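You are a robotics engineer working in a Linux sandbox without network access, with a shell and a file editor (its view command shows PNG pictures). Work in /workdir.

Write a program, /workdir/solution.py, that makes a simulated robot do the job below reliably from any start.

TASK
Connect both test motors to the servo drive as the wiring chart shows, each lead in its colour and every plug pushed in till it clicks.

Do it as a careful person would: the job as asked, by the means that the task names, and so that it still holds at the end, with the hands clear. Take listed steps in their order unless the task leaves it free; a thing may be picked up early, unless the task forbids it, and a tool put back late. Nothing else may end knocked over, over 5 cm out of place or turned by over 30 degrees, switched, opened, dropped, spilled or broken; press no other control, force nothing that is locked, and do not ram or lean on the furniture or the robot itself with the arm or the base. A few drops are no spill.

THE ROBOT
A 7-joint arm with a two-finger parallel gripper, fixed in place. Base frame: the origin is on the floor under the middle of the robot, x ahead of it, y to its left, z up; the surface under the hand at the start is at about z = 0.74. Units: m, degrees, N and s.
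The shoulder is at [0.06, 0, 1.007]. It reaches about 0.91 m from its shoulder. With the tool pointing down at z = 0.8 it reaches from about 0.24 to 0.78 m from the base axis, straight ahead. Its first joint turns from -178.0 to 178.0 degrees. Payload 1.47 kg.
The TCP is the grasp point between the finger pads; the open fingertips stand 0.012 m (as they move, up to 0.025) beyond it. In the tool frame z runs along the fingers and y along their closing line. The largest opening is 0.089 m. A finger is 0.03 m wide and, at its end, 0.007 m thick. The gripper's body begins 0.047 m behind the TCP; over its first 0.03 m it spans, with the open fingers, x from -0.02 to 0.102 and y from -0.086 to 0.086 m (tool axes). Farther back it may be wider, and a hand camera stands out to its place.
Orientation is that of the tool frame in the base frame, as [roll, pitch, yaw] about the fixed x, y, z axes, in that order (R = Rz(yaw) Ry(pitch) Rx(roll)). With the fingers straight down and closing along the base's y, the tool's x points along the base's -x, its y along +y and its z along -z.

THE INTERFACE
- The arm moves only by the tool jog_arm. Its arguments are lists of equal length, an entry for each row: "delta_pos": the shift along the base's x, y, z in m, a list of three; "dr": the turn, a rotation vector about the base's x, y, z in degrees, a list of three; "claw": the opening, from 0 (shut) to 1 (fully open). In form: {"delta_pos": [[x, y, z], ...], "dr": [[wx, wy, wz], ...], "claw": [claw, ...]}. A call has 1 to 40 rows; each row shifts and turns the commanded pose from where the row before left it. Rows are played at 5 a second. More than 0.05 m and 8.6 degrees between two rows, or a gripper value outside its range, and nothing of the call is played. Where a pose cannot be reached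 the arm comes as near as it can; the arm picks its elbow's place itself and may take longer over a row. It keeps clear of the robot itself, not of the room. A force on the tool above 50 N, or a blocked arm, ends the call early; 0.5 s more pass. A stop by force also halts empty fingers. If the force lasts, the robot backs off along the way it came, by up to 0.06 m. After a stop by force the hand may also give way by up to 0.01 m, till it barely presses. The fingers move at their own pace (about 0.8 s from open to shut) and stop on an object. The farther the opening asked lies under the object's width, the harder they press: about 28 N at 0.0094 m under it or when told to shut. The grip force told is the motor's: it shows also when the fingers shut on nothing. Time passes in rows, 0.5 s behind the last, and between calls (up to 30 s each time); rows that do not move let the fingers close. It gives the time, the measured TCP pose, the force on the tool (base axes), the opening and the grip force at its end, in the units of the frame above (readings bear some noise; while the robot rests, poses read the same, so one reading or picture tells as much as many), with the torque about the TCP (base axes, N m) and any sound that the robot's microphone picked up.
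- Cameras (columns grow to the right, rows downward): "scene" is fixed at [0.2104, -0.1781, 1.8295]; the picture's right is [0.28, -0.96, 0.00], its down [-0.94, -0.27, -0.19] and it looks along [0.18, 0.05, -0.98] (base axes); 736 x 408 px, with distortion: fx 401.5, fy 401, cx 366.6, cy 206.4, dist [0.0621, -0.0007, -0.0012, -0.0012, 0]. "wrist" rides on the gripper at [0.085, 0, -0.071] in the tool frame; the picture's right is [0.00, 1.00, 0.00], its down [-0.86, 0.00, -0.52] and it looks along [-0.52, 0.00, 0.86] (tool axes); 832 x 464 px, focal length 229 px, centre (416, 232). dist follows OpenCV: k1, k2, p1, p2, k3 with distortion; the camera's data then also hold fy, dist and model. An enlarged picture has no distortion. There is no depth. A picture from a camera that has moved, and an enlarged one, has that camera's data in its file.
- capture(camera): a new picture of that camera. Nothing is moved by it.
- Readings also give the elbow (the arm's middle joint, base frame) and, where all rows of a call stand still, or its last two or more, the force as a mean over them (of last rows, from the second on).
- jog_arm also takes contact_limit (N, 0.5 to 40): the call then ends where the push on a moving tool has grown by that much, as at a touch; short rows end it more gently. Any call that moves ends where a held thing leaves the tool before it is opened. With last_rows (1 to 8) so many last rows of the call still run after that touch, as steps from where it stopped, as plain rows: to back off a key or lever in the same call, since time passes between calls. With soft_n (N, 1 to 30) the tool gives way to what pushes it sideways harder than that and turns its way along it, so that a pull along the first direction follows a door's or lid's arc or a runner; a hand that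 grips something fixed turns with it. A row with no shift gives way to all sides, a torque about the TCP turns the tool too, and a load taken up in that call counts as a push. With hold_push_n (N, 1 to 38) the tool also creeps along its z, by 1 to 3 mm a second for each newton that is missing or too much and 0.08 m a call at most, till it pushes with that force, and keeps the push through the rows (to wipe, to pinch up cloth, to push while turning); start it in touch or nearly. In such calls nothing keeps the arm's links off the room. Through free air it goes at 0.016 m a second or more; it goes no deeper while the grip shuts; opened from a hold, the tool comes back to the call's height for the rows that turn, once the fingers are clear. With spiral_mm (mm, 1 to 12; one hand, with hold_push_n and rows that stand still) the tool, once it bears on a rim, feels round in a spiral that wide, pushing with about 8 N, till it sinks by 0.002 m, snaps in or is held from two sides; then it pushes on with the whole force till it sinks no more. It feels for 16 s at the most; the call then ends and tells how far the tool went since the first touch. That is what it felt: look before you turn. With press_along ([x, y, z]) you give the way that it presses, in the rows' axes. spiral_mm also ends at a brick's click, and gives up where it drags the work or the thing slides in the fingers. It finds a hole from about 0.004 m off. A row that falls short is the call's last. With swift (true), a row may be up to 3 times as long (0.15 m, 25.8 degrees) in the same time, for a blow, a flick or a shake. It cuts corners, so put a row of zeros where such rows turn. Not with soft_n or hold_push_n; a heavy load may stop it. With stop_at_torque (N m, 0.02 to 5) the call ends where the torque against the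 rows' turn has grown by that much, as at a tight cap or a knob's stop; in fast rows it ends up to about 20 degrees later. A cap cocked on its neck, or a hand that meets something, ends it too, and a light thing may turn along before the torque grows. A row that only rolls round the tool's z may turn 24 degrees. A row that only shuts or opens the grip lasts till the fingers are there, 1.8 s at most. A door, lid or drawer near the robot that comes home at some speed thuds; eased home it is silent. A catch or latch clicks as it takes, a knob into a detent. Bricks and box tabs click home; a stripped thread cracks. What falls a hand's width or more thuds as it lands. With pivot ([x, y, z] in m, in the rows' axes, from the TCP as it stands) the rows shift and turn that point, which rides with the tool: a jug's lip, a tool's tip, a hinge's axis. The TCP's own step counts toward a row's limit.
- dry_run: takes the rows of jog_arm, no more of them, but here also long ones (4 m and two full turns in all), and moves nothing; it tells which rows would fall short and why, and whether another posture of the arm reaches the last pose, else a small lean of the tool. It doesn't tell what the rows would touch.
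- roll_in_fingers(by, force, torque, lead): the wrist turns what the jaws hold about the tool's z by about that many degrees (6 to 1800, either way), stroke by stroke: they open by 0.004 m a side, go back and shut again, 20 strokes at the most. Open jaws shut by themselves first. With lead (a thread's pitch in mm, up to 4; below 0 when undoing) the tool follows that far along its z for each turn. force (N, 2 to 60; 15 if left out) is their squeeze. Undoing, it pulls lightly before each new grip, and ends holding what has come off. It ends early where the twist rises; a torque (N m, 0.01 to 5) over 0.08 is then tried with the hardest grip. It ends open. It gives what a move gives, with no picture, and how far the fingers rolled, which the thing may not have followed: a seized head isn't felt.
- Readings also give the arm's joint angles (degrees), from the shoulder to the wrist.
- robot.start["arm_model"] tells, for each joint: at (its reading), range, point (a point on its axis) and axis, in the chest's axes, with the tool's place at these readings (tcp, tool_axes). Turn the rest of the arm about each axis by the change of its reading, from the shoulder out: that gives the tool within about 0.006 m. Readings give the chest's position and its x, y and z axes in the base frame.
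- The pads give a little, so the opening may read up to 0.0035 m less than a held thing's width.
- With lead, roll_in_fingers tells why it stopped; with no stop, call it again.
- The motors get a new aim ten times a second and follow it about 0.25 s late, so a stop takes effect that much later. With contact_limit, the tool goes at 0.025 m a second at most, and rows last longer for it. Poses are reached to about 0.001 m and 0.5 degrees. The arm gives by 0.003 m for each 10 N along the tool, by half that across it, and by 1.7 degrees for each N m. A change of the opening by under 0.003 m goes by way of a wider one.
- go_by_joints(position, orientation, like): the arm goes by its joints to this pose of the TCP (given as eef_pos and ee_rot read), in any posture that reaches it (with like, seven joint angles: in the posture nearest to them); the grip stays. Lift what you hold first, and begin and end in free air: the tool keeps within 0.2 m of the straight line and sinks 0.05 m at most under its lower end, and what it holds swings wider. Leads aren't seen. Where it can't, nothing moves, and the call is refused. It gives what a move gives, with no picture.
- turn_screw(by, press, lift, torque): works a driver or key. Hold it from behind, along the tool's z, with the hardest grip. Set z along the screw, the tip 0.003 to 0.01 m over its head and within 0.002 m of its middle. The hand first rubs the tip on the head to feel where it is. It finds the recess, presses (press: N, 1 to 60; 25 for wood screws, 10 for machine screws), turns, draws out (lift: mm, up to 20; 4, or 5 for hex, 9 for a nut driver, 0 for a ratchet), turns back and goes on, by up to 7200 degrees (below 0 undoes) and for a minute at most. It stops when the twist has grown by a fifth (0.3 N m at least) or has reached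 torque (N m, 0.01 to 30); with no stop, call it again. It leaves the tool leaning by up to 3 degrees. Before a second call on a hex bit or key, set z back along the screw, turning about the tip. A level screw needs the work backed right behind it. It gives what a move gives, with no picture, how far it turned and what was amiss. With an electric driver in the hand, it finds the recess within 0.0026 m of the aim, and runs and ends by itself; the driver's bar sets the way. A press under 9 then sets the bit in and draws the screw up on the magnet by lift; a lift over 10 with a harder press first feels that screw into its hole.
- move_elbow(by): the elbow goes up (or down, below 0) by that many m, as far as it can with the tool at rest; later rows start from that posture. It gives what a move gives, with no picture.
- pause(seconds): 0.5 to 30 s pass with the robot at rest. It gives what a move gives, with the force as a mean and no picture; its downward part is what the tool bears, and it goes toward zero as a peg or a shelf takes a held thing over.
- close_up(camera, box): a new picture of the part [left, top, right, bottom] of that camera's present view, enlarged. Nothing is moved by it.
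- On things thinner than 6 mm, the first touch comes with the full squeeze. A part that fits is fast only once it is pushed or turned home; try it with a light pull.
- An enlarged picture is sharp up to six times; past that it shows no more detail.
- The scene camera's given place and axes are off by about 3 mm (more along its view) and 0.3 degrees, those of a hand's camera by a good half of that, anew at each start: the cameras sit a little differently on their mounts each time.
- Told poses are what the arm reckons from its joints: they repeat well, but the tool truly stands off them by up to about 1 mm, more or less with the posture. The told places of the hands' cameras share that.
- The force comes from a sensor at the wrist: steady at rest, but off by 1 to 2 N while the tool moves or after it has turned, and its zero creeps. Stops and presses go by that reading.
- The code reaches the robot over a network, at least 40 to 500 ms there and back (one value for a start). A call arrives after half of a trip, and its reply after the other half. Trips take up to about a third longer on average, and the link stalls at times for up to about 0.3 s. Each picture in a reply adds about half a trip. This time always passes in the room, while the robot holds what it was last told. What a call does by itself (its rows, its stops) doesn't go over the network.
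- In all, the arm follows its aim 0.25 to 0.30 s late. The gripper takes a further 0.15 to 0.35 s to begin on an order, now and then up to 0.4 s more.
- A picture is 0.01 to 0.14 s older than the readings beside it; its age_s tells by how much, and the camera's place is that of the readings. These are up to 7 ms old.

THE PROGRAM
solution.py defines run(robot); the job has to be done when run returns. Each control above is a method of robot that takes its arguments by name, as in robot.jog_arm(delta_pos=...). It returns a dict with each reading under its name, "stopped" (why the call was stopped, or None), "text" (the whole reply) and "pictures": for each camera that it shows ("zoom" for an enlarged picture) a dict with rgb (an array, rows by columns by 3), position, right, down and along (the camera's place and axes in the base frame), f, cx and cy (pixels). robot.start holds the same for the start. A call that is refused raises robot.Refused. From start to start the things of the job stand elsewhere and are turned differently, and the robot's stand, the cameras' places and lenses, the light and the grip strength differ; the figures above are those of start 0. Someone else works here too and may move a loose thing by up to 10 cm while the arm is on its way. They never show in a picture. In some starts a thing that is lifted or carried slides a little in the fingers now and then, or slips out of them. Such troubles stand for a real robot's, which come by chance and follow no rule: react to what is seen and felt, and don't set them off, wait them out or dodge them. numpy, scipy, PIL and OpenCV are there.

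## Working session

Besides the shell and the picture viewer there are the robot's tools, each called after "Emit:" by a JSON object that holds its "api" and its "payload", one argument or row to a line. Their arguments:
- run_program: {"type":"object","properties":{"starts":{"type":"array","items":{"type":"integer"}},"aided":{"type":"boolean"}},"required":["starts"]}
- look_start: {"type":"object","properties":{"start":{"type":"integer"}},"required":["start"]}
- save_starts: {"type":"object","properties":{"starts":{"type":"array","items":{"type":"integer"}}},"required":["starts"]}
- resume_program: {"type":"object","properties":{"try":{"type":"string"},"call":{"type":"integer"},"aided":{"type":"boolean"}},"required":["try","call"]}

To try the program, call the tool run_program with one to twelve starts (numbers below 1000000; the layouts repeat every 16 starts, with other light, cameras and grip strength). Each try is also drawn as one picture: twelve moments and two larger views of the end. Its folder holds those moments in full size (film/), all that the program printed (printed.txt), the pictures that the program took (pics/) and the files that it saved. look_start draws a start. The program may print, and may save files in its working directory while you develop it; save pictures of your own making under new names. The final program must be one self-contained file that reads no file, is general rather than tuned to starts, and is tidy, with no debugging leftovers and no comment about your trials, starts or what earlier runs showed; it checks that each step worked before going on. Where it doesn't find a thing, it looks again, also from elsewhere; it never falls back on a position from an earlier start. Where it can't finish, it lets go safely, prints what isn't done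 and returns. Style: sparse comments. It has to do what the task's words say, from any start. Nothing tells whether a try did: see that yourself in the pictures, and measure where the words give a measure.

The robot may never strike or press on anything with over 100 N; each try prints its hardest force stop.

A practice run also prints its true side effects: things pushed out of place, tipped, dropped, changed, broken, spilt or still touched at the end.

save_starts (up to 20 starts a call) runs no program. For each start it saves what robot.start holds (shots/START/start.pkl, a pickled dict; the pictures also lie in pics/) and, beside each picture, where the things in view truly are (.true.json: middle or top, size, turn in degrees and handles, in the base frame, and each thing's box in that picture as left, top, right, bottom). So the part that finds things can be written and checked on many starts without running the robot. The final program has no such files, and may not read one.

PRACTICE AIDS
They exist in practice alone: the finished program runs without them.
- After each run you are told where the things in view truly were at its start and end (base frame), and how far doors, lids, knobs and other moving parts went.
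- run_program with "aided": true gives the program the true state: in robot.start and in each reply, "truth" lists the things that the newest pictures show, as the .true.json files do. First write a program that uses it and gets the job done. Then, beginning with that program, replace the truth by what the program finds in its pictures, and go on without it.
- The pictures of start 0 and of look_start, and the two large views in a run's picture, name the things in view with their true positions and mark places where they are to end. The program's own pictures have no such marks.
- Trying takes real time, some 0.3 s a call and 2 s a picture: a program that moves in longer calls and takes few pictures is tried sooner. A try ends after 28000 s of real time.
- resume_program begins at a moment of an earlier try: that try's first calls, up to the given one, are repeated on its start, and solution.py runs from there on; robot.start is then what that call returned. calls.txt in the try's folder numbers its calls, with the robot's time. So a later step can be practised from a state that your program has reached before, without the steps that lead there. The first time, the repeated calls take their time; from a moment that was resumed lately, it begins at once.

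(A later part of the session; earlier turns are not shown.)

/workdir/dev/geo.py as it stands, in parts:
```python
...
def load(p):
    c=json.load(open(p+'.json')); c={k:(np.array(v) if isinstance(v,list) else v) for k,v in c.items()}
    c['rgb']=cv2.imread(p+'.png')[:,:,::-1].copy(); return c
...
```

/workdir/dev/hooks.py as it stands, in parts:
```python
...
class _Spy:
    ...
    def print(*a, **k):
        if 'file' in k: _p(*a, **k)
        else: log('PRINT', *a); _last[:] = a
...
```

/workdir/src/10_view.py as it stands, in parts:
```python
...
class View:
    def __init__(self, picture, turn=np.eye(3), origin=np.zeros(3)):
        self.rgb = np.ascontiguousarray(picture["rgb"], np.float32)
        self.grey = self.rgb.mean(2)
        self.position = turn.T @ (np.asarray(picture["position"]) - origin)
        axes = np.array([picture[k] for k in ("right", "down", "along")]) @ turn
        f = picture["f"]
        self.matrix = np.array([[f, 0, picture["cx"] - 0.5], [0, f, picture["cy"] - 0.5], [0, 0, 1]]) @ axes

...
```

Emit:
{"api": "run_program", "payload": {
  "starts": [112,113,114,115,116,117,118,119,120,121,122,123]
}}

```text
start 112: the program ran to its end; ended at 543 s after 332 calls; force stops 0; side effects: none; picture: runs/023_start112/film.png
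truly, at the start (base frame, m): purple brake lead middle [0.394, 0.103, 0.743]; purple plug middle [0.499, 0.169, 0.746], turned -77.0 degrees; purple plug middle [0.518, 0.092, 0.746], turned -77.0 degrees; orange power lead middle [0.42, 0.219, 0.744]; orange plug middle [0.514, 0.298, 0.748], turned -69.0 degrees; orange plug middle [0.543, 0.224, 0.748], turned -69.0 degrees; green encoder lead middle [0.357, -0.012, 0.743]; green plug middle [0.469, 0.041, 0.746], turned -83.0 degrees; green plug middle [0.478, -0.038, 0.746], turned -83.0 degrees; orange power lead middle [0.398, -0.113, 0.746]; orange plug middle [0.519, -0.099, 0.748], turned -101.0 degrees; orange plug middle [0.505, -0.177, 0.748], turned -104.0 degrees; green encoder lead middle [0.379, -0.457, 0.743]; green plug middle [0.469, -0.371, 0.746], turned -65.0 degrees; green plug middle [0.503, -0.443, 0.746], turned -65.0 degrees; purple brake lead middle [0.293, -0.174, 0.743]
truly, at the end (base frame, m): purple brake lead middle [0.462, 0.144, 0.762]; purple plug middle [0.573, 0.222, 0.782], turned -90.0 degrees; purple plug middle [0.573, 0.062, 0.782], turned -90.0 degrees; orange power lead middle [0.475, 0.143, 0.77]; orange plug middle [0.573, 0.272, 0.782], turned -89.0 degrees; orange plug middle [0.573, 0.013, 0.782], turned -91.0 degrees; green encoder lead middle [0.466, 0.068, 0.769]; green plug middle [0.573, 0.172, 0.782], turned -90.0 degrees; green plug middle [0.573, -0.038, 0.782], turned -90.0 degrees; orange power lead middle [0.468, -0.192, 0.762]; orange plug middle [0.573, -0.088, 0.782], turned -90.0 degrees; orange plug middle [0.573, -0.297, 0.782], turned -91.0 degrees; green encoder lead middle [0.476, -0.267, 0.767]; green plug middle [0.573, -0.138, 0.782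], turned -90.0 degrees; green plug middle [0.573, -0.398, 0.782], turned -90.0 degrees; purple brake lead middle [0.461, -0.268, 0.766]
All twelve plugs have clicked in as the chart shows.

start 113: the program ran to its end; ended at 578 s after 340 calls; force stops 0; side effects: none; picture: runs/023_start113/film.png
truly, at the start (base frame, m): purple brake lead middle [0.093, 0.535, 0.743]; purple plug middle [0.193, 0.609, 0.746], turned -73.0 degrees; purple plug middle [0.217, 0.532, 0.746], turned -73.0 degrees; orange power lead middle [0.005, 0.651, 0.744]; orange plug middle [0.108, 0.719, 0.748], turned -76.0 degrees; orange plug middle [0.128, 0.641, 0.748], turned -76.0 degrees; green encoder lead middle [0.239, 0.356, 0.744]; green plug middle [0.3, 0.467, 0.746], turned -48.0 degrees; green plug middle [0.354, 0.4, 0.747], turned -49.0 degrees; orange power lead middle [0.296, 0.321, 0.745]; orange plug middle [0.402, 0.387, 0.748], turned -77.0 degrees; orange plug middle [0.418, 0.309, 0.748], turned -77.0 degrees; green encoder lead middle [0.445, 0.076, 0.743]; green plug middle [0.521, 0.175, 0.746], turned -55.0 degrees; green plug middle [0.564, 0.108, 0.746], turned -57.0 degrees; purple brake lead middle [0.484, 0.176, 0.744]
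truly, at the end (base frame, m): purple brake lead middle [0.177, 0.554, 0.771]; purple plug middle [0.212, 0.669, 0.782], turned -45.0 degrees; purple plug middle [0.325, 0.556, 0.782], turned -45.0 degrees; orange power lead middle [0.2, 0.543, 0.768]; orange plug middle [0.177, 0.704, 0.782], turned -44.0 degrees; orange plug middle [0.36, 0.521, 0.782], turned -47.0 degrees; green encoder lead middle [0.247, 0.487, 0.763]; green plug middle [0.248, 0.633, 0.782], turned -44.0 degrees; green plug middle [0.396, 0.485, 0.782], turned -45.0 degrees; orange power lead middle [0.431, 0.301, 0.765]; orange plug middle [0.432, 0.449, 0.782], turned -45.0 degrees; orange plug middle [0.58, 0.301, 0.782], turned -46.0 degrees; green encoder lead middle [0.49, 0.253, 0.769]; green plug middle [0.467, 0.414, 0.782], turned -44.0 degrees; green plug middle [0.651, 0.23, 0.782], turned -46.0 degrees; purple brake lead middle [0.48, 0.244, 0.763]
All twelve plugs have clicked in as the chart shows.

start 114: the program ran to its end; ended at 1110 s after 608 calls; force stops 0; side effects: none; picture: runs/023_start114/film.png
truly, at the start (base frame, m): purple brake lead middle [0.306, -0.044, 0.743]; purple plug middle [0.405, 0.031, 0.746], turned -72.0 degrees; purple plug middle [0.431, -0.045, 0.746], turned -72.0 degrees; orange power lead middle [0.284, 0.186, 0.744]; orange plug middle [0.399, 0.231, 0.748], turned -88.0 degrees; orange plug middle [0.402, 0.151, 0.748], turned -88.0 degrees; green encoder lead middle [0.409, -0.002, 0.747]; green plug middle [0.529, -0.007, 0.746], turned -109.0 degrees; green plug middle [0.503, -0.083, 0.746], turned -109.0 degrees; orange power lead middle [0.364, -0.235, 0.744]; orange plug middle [0.459, -0.156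, 0.748], turned -69.0 degrees; orange plug middle [0.488, -0.231, 0.748], turned -69.0 degrees; green encoder lead middle [0.416, -0.413, 0.744]; green plug middle [0.54, -0.423, 0.746], turned -113.0 degrees; green plug middle [0.508, -0.497, 0.746], turned -115.0 degrees; purple brake lead middle [0.327, -0.364, 0.743]
truly, at the end (base frame, m): purple brake lead middle [0.462, 0.092, 0.762]; purple plug middle [0.573, 0.172, 0.782], turned -90.0 degrees; purple plug middle [0.573, 0.012, 0.782], turned -90.0 degrees; orange power lead middle [0.476, 0.093, 0.77]; orange plug middle [0.573, 0.222, 0.782], turned -89.0 degrees; orange plug middle [0.573, -0.037, 0.782], turned -91.0 degrees; green encoder lead middle [0.468, 0.019, 0.763]; green plug middle [0.573, 0.122, 0.782], turned -90.0 degrees; green plug middle [0.573, -0.088, 0.782], turned -90.0 degrees; orange power lead middle [0.505, -0.288, 0.784]; orange plug middle [0.572, -0.141, 0.782], turned -83.0 degrees; orange plug middle [0.572, -0.348, 0.781], turned -89.0 degrees; green encoder lead middle [0.514, -0.348, 0.78]; green plug middle [0.572, -0.191, 0.782], turned -83.0 degrees; green plug middle [0.572, -0.448, 0.781], turned -90.0 degrees; purple brake lead middle [0.468, -0.332, 0.774]
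The plug for right BRK: another cable lies too close to its own.
All twelve plugs have clicked in as the chart shows.

start 115: the program ran to its end; ended at 547 s after 335 calls; force stops 0; side effects: none; picture: runs/023_start115/film.png
truly, at the start (base frame, m): purple brake lead middle [0.376, 0.158, 0.743]; purple plug middle [0.49, 0.209, 0.746], turned -85.0 degrees; purple plug middle [0.497, 0.13, 0.746], turned -85.0 degrees; orange power lead middle [0.395, 0.369, 0.744]; orange plug middle [0.516, 0.393, 0.748], turned -98.0 degrees; orange plug middle [0.505, 0.314, 0.748], turned -98.0 degrees; green encoder lead middle [0.404, 0.065, 0.743]; green plug middle [0.526, 0.095, 0.746], turned -94.0 degrees; green plug middle [0.517, 0.019, 0.746], turned -95.0 degrees; orange power lead middle [0.383, -0.016, 0.746]; orange plug middle [0.502, -0.042, 0.748], turned -120.0 degrees; orange plug middle [0.471, -0.102, 0.748], turned -117.0 degrees; green encoder lead middle [0.4, -0.373, 0.743]; green plug middle [0.504, -0.306, 0.746], turned -76.0 degrees; green plug middle [0.524, -0.383, 0.746], turned -76.0 degrees; purple brake lead middle [0.361, -0.178, 0.743]
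truly, at the end (base frame, m): purple brake lead middle [0.466, 0.212, 0.769]; purple plug middle [0.573, 0.272, 0.782], turned -90.0 degrees; purple plug middle [0.572, 0.112, 0.781], turned -89.0 degrees; orange power lead middle [0.475, 0.191, 0.768]; orange plug middle [0.573, 0.322, 0.782], turned -88.0 degrees; orange plug middle [0.573, 0.063, 0.782], turned -92.0 degrees; green encoder lead middle [0.468, 0.119, 0.764]; green plug middle [0.573, 0.222, 0.782], turned -90.0 degrees; green plug middle [0.573, 0.012, 0.782], turned -90.0 degrees; orange power lead middle [0.467, -0.143, 0.765]; orange plug middle [0.573, -0.038, 0.782], turned -89.0 degrees; orange plug middle [0.573, -0.248, 0.782], turned -90.0 degrees; green encoder lead middle [0.475, -0.218, 0.77]; green plug middle [0.573, -0.088, 0.782], turned -89.0 degrees; green plug middle [0.573, -0.348, 0.782], turned -90.0 degrees; purple brake lead middle [0.462, -0.22, 0.762]
The plug for left ENC: the fingers met something on their way down.
The plug for left ENC: the fingers met something on their way down.
All twelve plugs have clicked in as the chart shows.

start 116: the program ran to its end; ended at 684 s after 365 calls; force stops 0; side effects: none; picture: runs/023_start116/film.png
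truly, at the start (base frame, m): purple brake lead middle [0.125, 0.609, 0.749]; purple plug middle [0.232, 0.668, 0.746], turned -81.0 degrees; purple plug middle [0.245, 0.589, 0.746], turned -81.0 degrees; orange power lead middle [0.113, 0.429, 0.744]; orange plug middle [0.115, 0.552, 0.748], turned -20.0 degrees; orange plug middle [0.19, 0.525, 0.748], turned -20.0 degrees; green encoder lead middle [0.238, 0.47, 0.743]; green plug middle [0.333, 0.558, 0.746], turned -74.0 degrees; green plug middle [0.354, 0.481, 0.746], turned -74.0 degrees; orange power lead middle [0.376, 0.334, 0.744]; orange plug middle [0.421, 0.449, 0.748], turned -40.0 degrees; orange plug middle [0.482, 0.397, 0.748], turned -40.0 degrees; green encoder lead middle [0.487, 0.169, 0.745]; green plug middle [0.597, 0.227, 0.746], turned -80.0 degrees; green plug middle [0.609, 0.148, 0.746], turned -80.0 degrees; purple brake lead middle [0.444, 0.198, 0.744]
truly, at the end (base frame, m): purple brake lead middle [0.225, 0.57, 0.764]; purple plug middle [0.248, 0.704, 0.782], turned -45.0 degrees; purple plug middle [0.361, 0.591, 0.782], turned -45.0 degrees; orange power lead middle [0.235, 0.578, 0.773]; orange plug middle [0.213, 0.739, 0.782], turned -44.0 degrees; orange plug middle [0.396, 0.556, 0.782], turned -46.0 degrees; green encoder lead middle [0.289, 0.515, 0.762]; green plug middle [0.283, 0.669, 0.782], turned -45.0 degrees; green plug middle [0.432, 0.52, 0.782], turned -45.0 degrees; orange power lead middle [0.462, 0.342, 0.764]; orange plug middle [0.467, 0.485, 0.782], turned -45.0 degrees; orange plug middle [0.615, 0.336, 0.782], turned -46.0 degrees; green encoder lead middle [0.529, 0.29, 0.771]; green plug middle [0.503, 0.449, 0.782], turned -43.0 degrees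; green plug middle [0.686, 0.266, 0.782], turned -46.0 degrees; purple brake lead middle [0.516, 0.318, 0.77]
All twelve plugs have clicked in as the chart shows.

start 117: the program ran to its end; ended at 637 s after 358 calls; force stops 0; side effects: none; picture: runs/023_start117/film.png
truly, at the start (base frame, m): purple brake lead middle [0.203, 0.445, 0.743]; purple plug middle [0.275, 0.548, 0.746], turned -53.0 degrees; purple plug middle [0.321, 0.483, 0.746], turned -56.0 degrees; orange power lead middle [0.13, 0.504, 0.746]; orange plug middle [0.165, 0.623, 0.748], turned -34.0 degrees; orange plug middle [0.23, 0.575, 0.748], turned -37.0 degrees; green encoder lead middle [0.336, 0.319, 0.743]; green plug middle [0.347, 0.442, 0.746], turned -24.0 degrees; green plug middle [0.42, 0.41, 0.746], turned -24.0 degrees; orange power lead middle [0.384, 0.174, 0.744]; orange plug middle [0.402, 0.296, 0.748], turned -28.0 degrees; orange plug middle [0.473, 0.259, 0.748], turned -27.0 degrees; green encoder lead middle [0.505, 0.058, 0.745]; green plug middle [0.549, 0.173, 0.746], turned -40.0 degrees; green plug middle [0.612, 0.123, 0.746], turned -40.0 degrees; purple brake lead middle [0.48, 0.108, 0.743]
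truly, at the end (base frame, m): purple brake lead middle [0.259, 0.464, 0.762]; purple plug middle [0.283, 0.598, 0.782], turned -45.0 degrees; purple plug middle [0.396, 0.485, 0.782], turned -45.0 degrees; orange power lead middle [0.271, 0.472, 0.77]; orange plug middle [0.248, 0.633, 0.782], turned -44.0 degrees; orange plug middle [0.431, 0.45, 0.782], turned -46.0 degrees; green encoder lead middle [0.319, 0.412, 0.764]; green plug middle [0.318, 0.562, 0.781], turned -45.0 degrees; green plug middle [0.467, 0.414, 0.782], turned -45.0 degrees; orange power lead middle [0.501, 0.23, 0.767]; orange plug middle [0.502, 0.379, 0.782], turned -45.0 degrees; orange plug middle [0.651, 0.23, 0.782], turned -46.0 degrees; green encoder lead middle [0.561, 0.182, 0.768]; green plug middle [0.538, 0.343, 0.781], turned -43.0 degrees; green plug middle [0.721, 0.16, 0.782], turned -46.0 degrees; purple brake lead middle [0.552, 0.172, 0.761]
The plug for X3: it did not go in as it was held.
All twelve plugs have clicked in as the chart shows.

start 118: the program ran to its end; ended at 616 s after 369 calls; force stops 0; side effects: none; picture: runs/023_start118/film.png
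truly, at the start (base frame, m): purple brake lead middle [0.329, 0.221, 0.743]; purple plug middle [0.451, 0.199, 0.746], turned -119.0 degrees; purple plug middle [0.412, 0.129, 0.746], turned -119.0 degrees; orange power lead middle [0.321, 0.285, 0.746]; orange plug middle [0.424, 0.353, 0.748], turned -74.0 degrees; orange plug middle [0.443, 0.278, 0.749], turned -76.0 degrees; green encoder lead middle [0.405, 0.09, 0.748]; green plug middle [0.516, 0.133, 0.746], turned -83.0 degrees; green plug middle [0.525, 0.053, 0.746], turned -83.0 degrees; orange power lead middle [0.403, -0.014, 0.744]; orange plug middle [0.525, -0.035, 0.748], turned -118.0 degrees; orange plug middle [0.487, -0.105, 0.748], turned -118.0 degrees; green encoder lead middle [0.356, -0.422, 0.743]; green plug middle [0.44, -0.33, 0.746], turned -61.0 degrees; green plug middle [0.478, -0.4, 0.746], turned -61.0 degrees; purple brake lead middle [0.397, -0.277, 0.743]
truly, at the end (base frame, m): purple brake lead middle [0.461, 0.192, 0.767]; purple plug middle [0.573, 0.272, 0.782], turned -90.0 degrees; purple plug middle [0.573, 0.112, 0.782], turned -90.0 degrees; orange power lead middle [0.476, 0.193, 0.767]; orange plug middle [0.573, 0.322, 0.782], turned -89.0 degrees; orange plug middle [0.573, 0.063, 0.782], turned -91.0 degrees; green encoder lead middle [0.469, 0.123, 0.763]; green plug middle [0.573, 0.222, 0.782], turned -90.0 degrees; green plug middle [0.573, 0.012, 0.782], turned -90.0 degrees; orange power lead middle [0.467, -0.142, 0.765]; orange plug middle [0.573, -0.038, 0.782], turned -90.0 degrees; orange plug middle [0.573, -0.248, 0.782], turned -90.0 degrees; green encoder lead middle [0.475, -0.218, 0.77]; green plug middle [0.573, -0.088, 0.782], turned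 -90.0 degrees; green plug middle [0.573, -0.348, 0.782], turned -90.0 degrees; purple brake lead middle [0.462, -0.211, 0.762]
All twelve plugs have clicked in as the chart shows.

start 119: the program ran to its end; ended at 715 s after 360 calls; force stops 0; side effects: none; picture: runs/023_start119/film.png
truly, at the start (base frame, m): purple brake lead middle [0.411, -0.003, 0.744]; purple plug middle [0.52, 0.043, 0.746], turned -88.0 degrees; purple plug middle [0.537, -0.031, 0.746], turned -88.0 degrees; orange power lead middle [0.397, 0.215, 0.744]; orange plug middle [0.516, 0.245, 0.748], turned -95.0 degrees; orange plug middle [0.51, 0.166, 0.748], turned -95.0 degrees; green encoder lead middle [0.42, -0.024, 0.743]; green plug middle [0.544, -0.001, 0.746], turned -99.0 degrees; green plug middle [0.528, -0.079, 0.746], turned -96.0 degrees; orange power lead middle [0.407, -0.124, 0.744]; orange plug middle [0.53, -0.132, 0.748], turned -113.0 degrees; orange plug middle [0.499, -0.206, 0.748], turned -113.0 degrees; green encoder lead middle [0.424, -0.534, 0.743]; green plug middle [0.516, -0.45, 0.746], turned -66.0 degrees; green plug middle [0.548, -0.523, 0.746], turned -66.0 degrees; purple brake lead middle [0.309, -0.239, 0.743]
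truly, at the end (base frame, m): purple brake lead middle [0.466, 0.072, 0.764]; purple plug middle [0.573, 0.172, 0.782], turned -90.0 degrees; purple plug middle [0.573, 0.012, 0.782], turned -90.0 degrees; orange power lead middle [0.475, 0.093, 0.771]; orange plug middle [0.573, 0.222, 0.782], turned -89.0 degrees; orange plug middle [0.573, -0.037, 0.782], turned -91.0 degrees; green encoder lead middle [0.47, 0.033, 0.764]; green plug middle [0.573, 0.122, 0.782], turned -90.0 degrees; green plug middle [0.573, -0.087, 0.782], turned -91.0 degrees; orange power lead middle [0.467, -0.243, 0.765]; orange plug middle [0.573, -0.138, 0.782], turned -90.0 degrees; orange plug middle [0.573, -0.348, 0.782], turned -90.0 degrees; green encoder lead middle [0.474, -0.319, 0.769]; green plug middle [0.572, -0.188, 0.781], turned -89.0 degrees; green plug middle [0.572, -0.448, 0.782], turned -91.0 degrees; purple brake lead middle [0.462, -0.321, 0.762]
All twelve plugs have clicked in as the chart shows.

start 120: the program ran to its end; ended at 581 s after 298 calls; force stops 0; side effects: none; picture: runs/023_start120/film.png
truly, at the start (base frame, m): purple brake lead middle [0.359, 0.194, 0.745]; purple plug middle [0.481, 0.171, 0.746], turned -119.0 degrees; purple plug middle [0.442, 0.101, 0.747], turned -121.0 degrees; orange power lead middle [0.394, 0.33, 0.744]; orange plug middle [0.514, 0.302, 0.748], turned -122.0 degrees; orange plug middle [0.472, 0.234, 0.748], turned -122.0 degrees; green encoder lead middle [0.419, 0.116, 0.743]; green plug middle [0.543, 0.113, 0.746], turned -110.0 degrees; green plug middle [0.515, 0.038, 0.746], turned -110.0 degrees; orange power lead middle [0.401, -0.076, 0.744]; orange plug middle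 [0.525, -0.074, 0.748], turned -108.0 degrees; orange plug middle [0.5, -0.15, 0.748], turned -108.0 degrees; green encoder lead middle [0.368, -0.463, 0.743]; green plug middle [0.469, -0.391, 0.746], turned -73.0 degrees; green plug middle [0.492, -0.467, 0.746], turned -73.0 degrees; purple brake lead middle [0.361, -0.241, 0.743]
truly, at the end (base frame, m): purple brake lead middle [0.461, 0.144, 0.766]; purple plug middle [0.573, 0.222, 0.782], turned -90.0 degrees; purple plug middle [0.573, 0.062, 0.782], turned -90.0 degrees; orange power lead middle [0.476, 0.143, 0.767]; orange plug middle [0.573, 0.272, 0.782], turned -89.0 degrees; orange plug middle [0.573, 0.013, 0.782], turned -91.0 degrees; green encoder lead middle [0.468, 0.067, 0.762]; green plug middle [0.573, 0.172, 0.782], turned -90.0 degrees; green plug middle [0.573, -0.038, 0.782], turned -90.0 degrees; orange power lead middle [0.467, -0.193, 0.766]; orange plug middle [0.573, -0.088, 0.782], turned -90.0 degrees; orange plug middle [0.573, -0.298, 0.782], turned -90.0 degrees; green encoder lead middle [0.475, -0.268, 0.771]; green plug middle [0.573, -0.138, 0.782], turned -90.0 degrees; green plug middle [0.573, -0.398, 0.782], turned -90.0 degrees; purple brake lead middle [0.462, -0.267, 0.762]
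All twelve plugs have clicked in as the chart shows.

start 121: the program ran to its end; ended at 739 s after 365 calls; force stops 0; side effects: none; picture: runs/023_start121/film.png
truly, at the start (base frame, m): purple brake lead middle [0.14, 0.37, 0.743]; purple plug middle [0.186, 0.485, 0.746], turned -41.0 degrees; purple plug middle [0.247, 0.433, 0.746], turned -41.0 degrees; orange power lead middle [0.023, 0.548, 0.744]; orange plug middle [0.11, 0.636, 0.748], turned -64.0 degrees; orange plug middle [0.146, 0.564, 0.748], turned -64.0 degrees; green encoder lead middle [0.319, 0.336, 0.743]; green plug middle [0.334, 0.459, 0.746], turned -26.0 degrees; green plug middle [0.406, 0.424, 0.746], turned -26.0 degrees; orange power lead middle [0.37, 0.241, 0.744]; orange plug middle [0.415, 0.358, 0.748], turned -36.0 degrees; orange plug middle [0.472, 0.307, 0.748], turned -41.0 degrees; green encoder lead middle [0.604, 0.042, 0.745]; green plug middle [0.628, 0.158, 0.747], turned -33.0 degrees; green plug middle [0.7, 0.127, 0.746], turned -30.0 degrees; purple brake lead middle [0.531, 0.099, 0.745]
truly, at the end (base frame, m): purple brake lead middle [0.213, 0.517, 0.77]; purple plug middle [0.248, 0.633, 0.782], turned -45.0 degrees; purple plug middle [0.361, 0.52, 0.782], turned -45.0 degrees; orange power lead middle [0.236, 0.507, 0.768]; orange plug middle [0.213, 0.668, 0.782], turned -43.0 degrees; orange plug middle [0.396, 0.485, 0.782], turned -47.0 degrees; green encoder lead middle [0.281, 0.45, 0.764]; green plug middle [0.283, 0.597, 0.782], turned -43.0 degrees; green plug middle [0.431, 0.45, 0.782], turned -47.0 degrees; orange power lead middle [0.466, 0.265, 0.766]; orange plug middle [0.467, 0.414, 0.782], turned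 -45.0 degrees; orange plug middle [0.615, 0.266, 0.782], turned -45.0 degrees; green encoder lead middle [0.525, 0.218, 0.771]; green plug middle [0.502, 0.379, 0.782], turned -45.0 degrees; green plug middle [0.686, 0.195, 0.782], turned -45.0 degrees; purple brake lead middle [0.517, 0.208, 0.762]
All twelve plugs have clicked in as the chart shows.

start 122: the program ran to its end; ended at 635 s after 310 calls; force stops 0; side effects: none; picture: runs/023_start122/film.png
truly, at the start (base frame, m): purple brake lead middle [0.293, 0.158, 0.743]; purple plug middle [0.411, 0.199, 0.746], turned -90.0 degrees; purple plug middle [0.411, 0.119, 0.746], turned -90.0 degrees; orange power lead middle [0.35, 0.374, 0.744]; orange plug middle [0.463, 0.423, 0.748], turned -85.0 degrees; orange plug middle [0.469, 0.344, 0.748], turned -85.0 degrees; green encoder lead middle [0.39, 0.164, 0.746]; green plug middle [0.511, 0.174, 0.746], turned -104.0 degrees; green plug middle [0.491, 0.096, 0.746], turned -104.0 degrees; orange power lead middle [0.411, -0.046, 0.745]; orange plug middle [0.524, 0.005, 0.748], turned -85.0 degrees; orange plug middle [0.531, -0.075, 0.748], turned -85.0 degrees; green encoder lead middle [0.367, -0.389, 0.743]; green plug middle [0.445, -0.292, 0.746], turned -57.0 degrees; green plug middle [0.488, -0.36, 0.746], turned -57.0 degrees; purple brake lead middle [0.317, -0.118, 0.743]
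truly, at the end (base frame, m): purple brake lead middle [0.461, 0.243, 0.765]; purple plug middle [0.573, 0.322, 0.782], turned -90.0 degrees; purple plug middle [0.573, 0.162, 0.782], turned -90.0 degrees; orange power lead middle [0.477, 0.242, 0.766]; orange plug middle [0.573, 0.372, 0.782], turned -89.0 degrees; orange plug middle [0.573, 0.113, 0.782], turned -91.0 degrees; green encoder lead middle [0.469, 0.168, 0.761]; green plug middle [0.573, 0.272, 0.782], turned -89.0 degrees; green plug middle [0.573, 0.062, 0.782], turned -90.0 degrees; orange power lead middle [0.469, -0.103, 0.765]; orange plug middle [0.573, 0.011, 0.782], turned -88.0 degrees; orange plug middle [0.573, -0.199, 0.782], turned -88.0 degrees; green encoder lead middle [0.475, -0.167, 0.771]; green plug middle [0.573, -0.038, 0.782], turned -90.0 degrees; green plug middle [0.573, -0.298, 0.782], turned -90.0 degrees; purple brake lead middle [0.466, -0.15, 0.765]
All twelve plugs have clicked in as the chart shows.

start 123: the program ran to its end; ended at 612 s after 347 calls; force stops 0; side effects: none; picture: runs/023_start123/film.png
truly, at the start (base frame, m): purple brake lead middle [0.393, 0.158, 0.743]; purple plug middle [0.504, 0.215, 0.746], turned -82.0 degrees; purple plug middle [0.516, 0.135, 0.746], turned -82.0 degrees; orange power lead middle [0.326, 0.375, 0.744]; orange plug middle [0.448, 0.355, 0.748], turned -118.0 degrees; orange plug middle [0.41, 0.284, 0.748], turned -118.0 degrees; green encoder lead middle [0.396, 0.038, 0.743]; green plug middle [0.513, 0.078, 0.746], turned -90.0 degrees; green plug middle [0.513, -0.002, 0.746], turned -90.0 degrees; orange power lead middle [0.415, -0.055, 0.75]; orange plug middle [0.538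, -0.053, 0.748], turned -108.0 degrees; orange plug middle [0.513, -0.129, 0.748], turned -108.0 degrees; green encoder lead middle [0.414, -0.41, 0.743]; green plug middle [0.53, -0.365, 0.746], turned -88.0 degrees; green plug middle [0.533, -0.445, 0.746], turned -88.0 degrees; purple brake lead middle [0.292, -0.174, 0.743]
truly, at the end (base frame, m): purple brake lead middle [0.47, 0.214, 0.771]; purple plug middle [0.573, 0.272, 0.782], turned -90.0 degrees; purple plug middle [0.573, 0.113, 0.782], turned -90.0 degrees; orange power lead middle [0.476, 0.196, 0.766]; orange plug middle [0.573, 0.322, 0.782], turned -89.0 degrees; orange plug middle [0.573, 0.064, 0.782], turned -93.0 degrees; green encoder lead middle [0.468, 0.117, 0.762]; green plug middle [0.573, 0.222, 0.782], turned -90.0 degrees; green plug middle [0.573, 0.013, 0.782], turned -90.0 degrees; orange power lead middle [0.467, -0.141, 0.765]; orange plug middle [0.573, -0.038, 0.782], turned -89.0 degrees; orange plug middle [0.573, -0.246, 0.782], turned -93.0 degrees; green encoder lead middle [0.475, -0.217, 0.771]; green plug middle [0.573, -0.088, 0.782], turned -89.0 degrees; green plug middle [0.573, -0.347, 0.782], turned -91.0 degrees; purple brake lead middle [0.461, -0.216, 0.764]
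All twelve plugs have clicked in as the chart shows.
```

```bash
cd /workdir; ls runs/023_start114 runs/023_start114/film | head -40 | tr '\n' ' '; ls runs/023_start114/pics | tail -8 | tr '\n' ' '; ls runs/023_start114/pics | wc -l; python3 - <<'E'
import cv2,glob,numpy as np
ims=[]
for s in range(112,124):
    im=cv2.imread(f'/workdir/runs/023_start{s}/film.png')[620:860,800:1280].copy()
    cv2.putText(im,str(s),(4,230),0,0.7,(0,0,255),2); ims.append(im)
fs=sorted(glob.glob('/workdir/runs/023_start114/film/*')); print(fs[-4:])
cv2.imwrite('/workdir/v/a.png',np.vstack([np.hstack(ims[i:i+4]) for i in range(0,12,4)]))
E
```

```text
runs/023_start114: calls.txt film film.png pics printed.txt solution.py  runs/023_start114/film: 00_0s.png 01_34s.png 02_75s.png 03_116s.png 04_163s.png 05_243s.png 06_386s.png 07_533s.png 08_698s.png 09_819s.png 10_961s.png 11_1110s.png 655_zoom.json 655_zoom.png 657_zoom.json 657_zoom.png 659_zoom.json 659_zoom.png 664_zoom.json 664_zoom.png 302
['/workdir/runs/023_start114/film/08_698s.png', '/workdir/runs/023_start114/film/09_819s.png', '/workdir/runs/023_start114/film/10_961s.png', '/workdir/runs/023_start114/film/11_1110s.png']
```

```bash
cd /workdir && cat > dev/ends.py <<'E'
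import cv2,glob,sys,numpy as np
rows=[]
for r in sorted(glob.glob('/workdir/runs/%03d_*'%int(sys.argv[1]))):
    fs=sorted(glob.glob(r+'/pics/*_zoom.png'),key=lambda f:int(f.split('/')[-1].split('_')[0]))[-4:]
    row=np.hstack([cv2.resize(cv2.imread(f)[::-1,::-1][130:440],None,fx=.42,fy=.42,interpolation=cv2.INTER_AREA) for f in fs])
    cv2.putText(row,r.split('start')[1],(4,122),0,0.6,(0,0,255),2); rows.append(row)
cv2.imwrite('/workdir/v/b.png',np.vstack(rows))
E
python3 dev/ends.py 23; python3 - <<'E'
import cv2
im=cv2.imread('/workdir/runs/023_start114/film.png')[620:980,640:1280]; cv2.imwrite('/workdir/v/a.png',cv2.resize(im,None,fx=1.5,fy=1.5))
E
```

```text
(no output)
```

View /workdir/v/b.png

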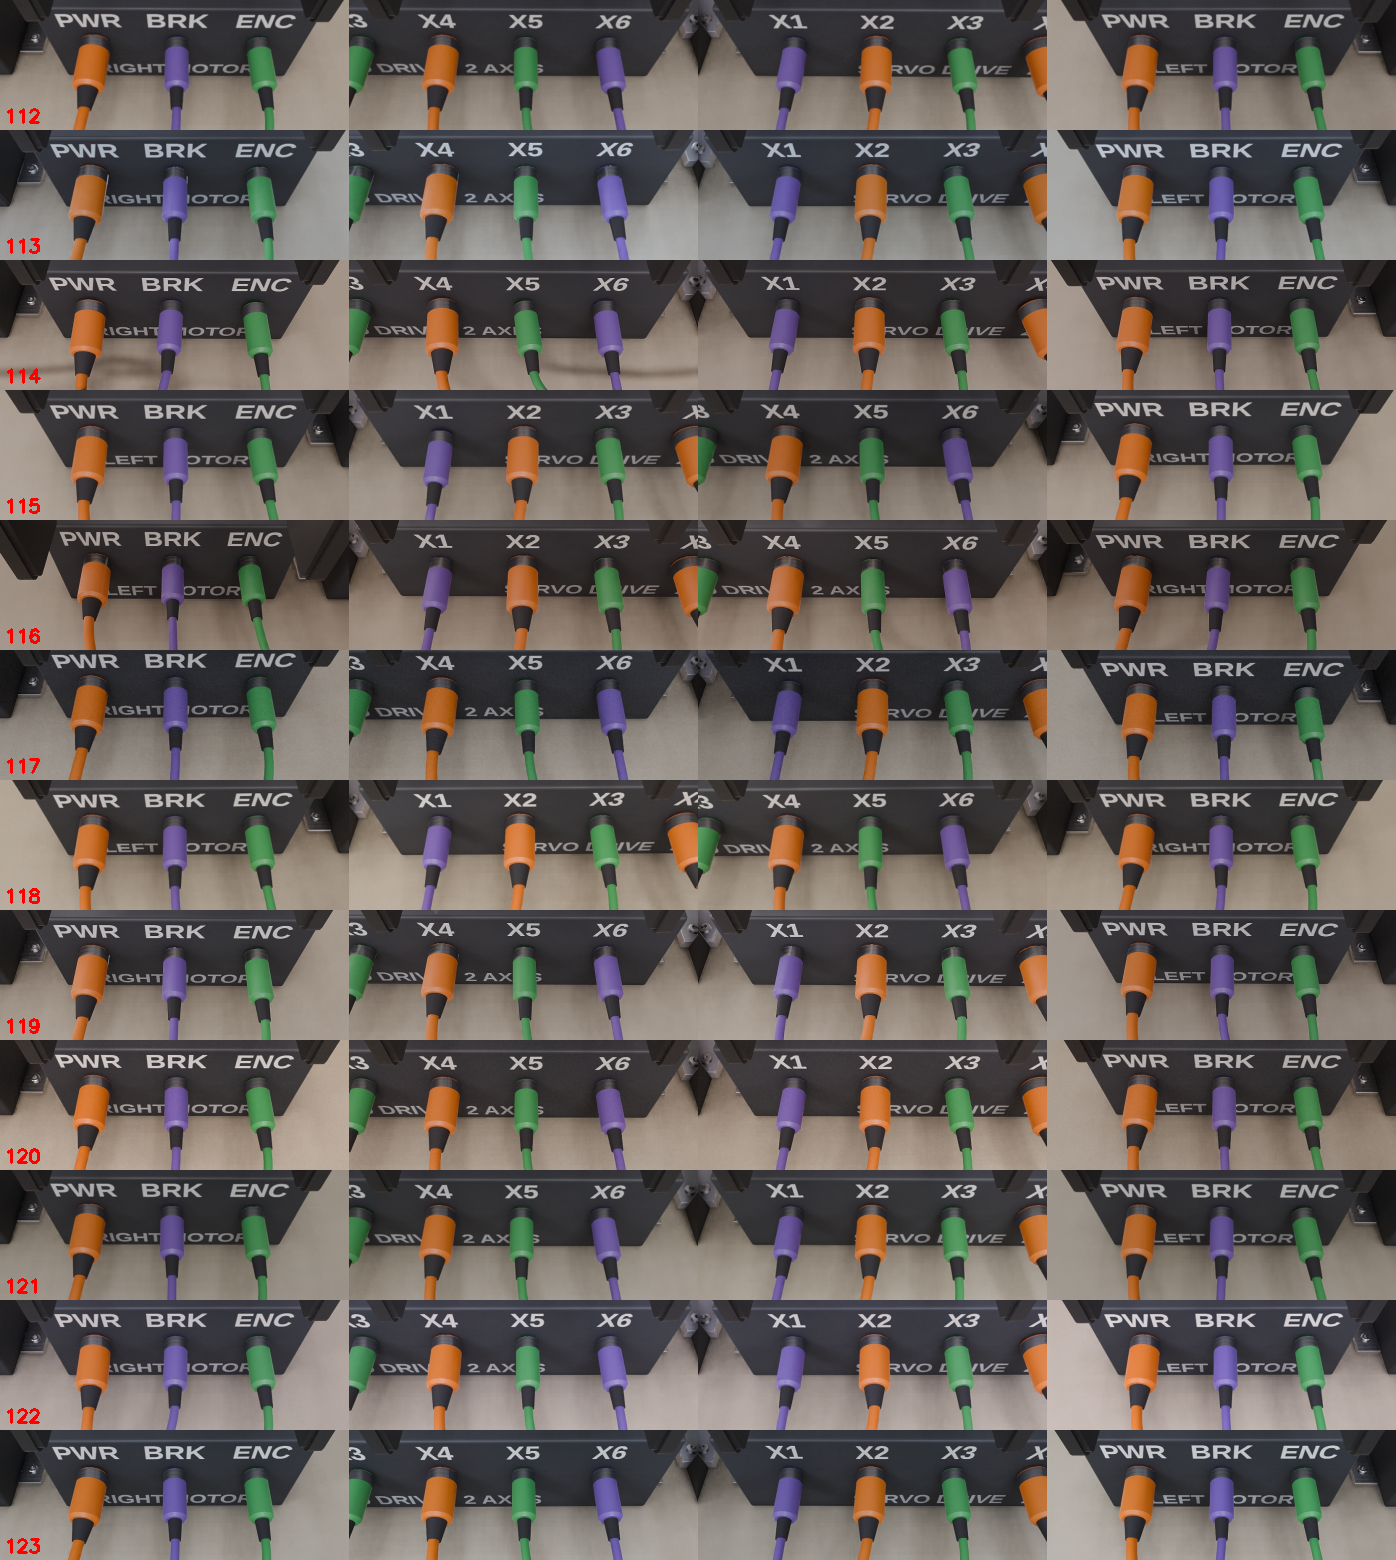

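View /workdir/v/a.png

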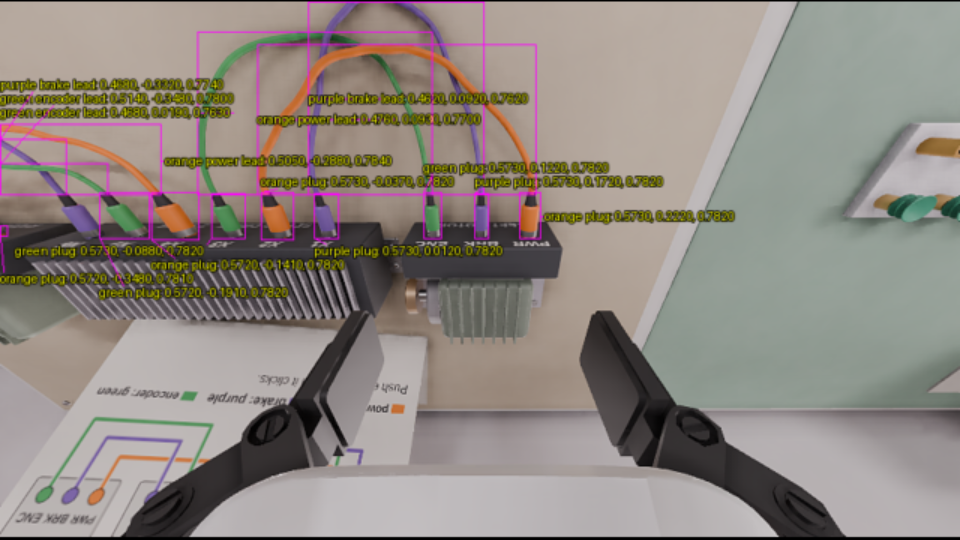

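```bash
cd /workdir && cat > dev/seq2.py <<'E'
# survey pictures of a final-build run: seq2.py rundir first last
import cv2,glob,sys,json,numpy as np
r='/workdir/runs/'+sys.argv[1]; lo,hi=map(int,sys.argv[2:4]); y0=float(sys.argv[4])
num=lambda f:int(f.split('/')[-1].split('_')[0])
ims=[];last=-99
for f in sorted(glob.glob(r+'/pics/*_zoom.json'),key=num):
    d=json.load(open(f)); d=d.get('camera',d)
    if not lo<=num(f)<=hi or d['position'][2]<1.12: continue
    K=np.array([[d['f'],0,d['cx']],[0,d['f'],d['cy']],[0,0,1]])@np.array([d['right'],d['down'],d['along']])
    p=0.001; H=K@np.array([[0,-p,0],[-p,0,0],np.array([0.61,y0+0.22,0.745])-d['position']]).T
    im=cv2.warpPerspective(cv2.imread(f[:-4]+'png'),H,(440,330),flags=cv2.INTER_LINEAR|cv2.WARP_INVERSE_MAP)
    if num(f)-last<=1: ims[-1]=(ims[-1][0],np.maximum(ims[-1][1],im))
    elif num(f)-last>8: ims.append((num(f),im))
    else: last=num(f)-3; continue
    last=num(f)
out=[]
for n,im in ims: cv2.putText(im,str(n),(4,322),0,0.6,(0,0,255),2); out.append(im)
while len(out)%4: out.append(0*out[0])
cv2.imwrite('/workdir/v/a.png',np.vstack([np.hstack(out[i:i+4]) for i in range(0,len(out),4)]))
E
python3 dev/seq2.py 023_start114 0 700 -0.32
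```

```text
(no output)
```

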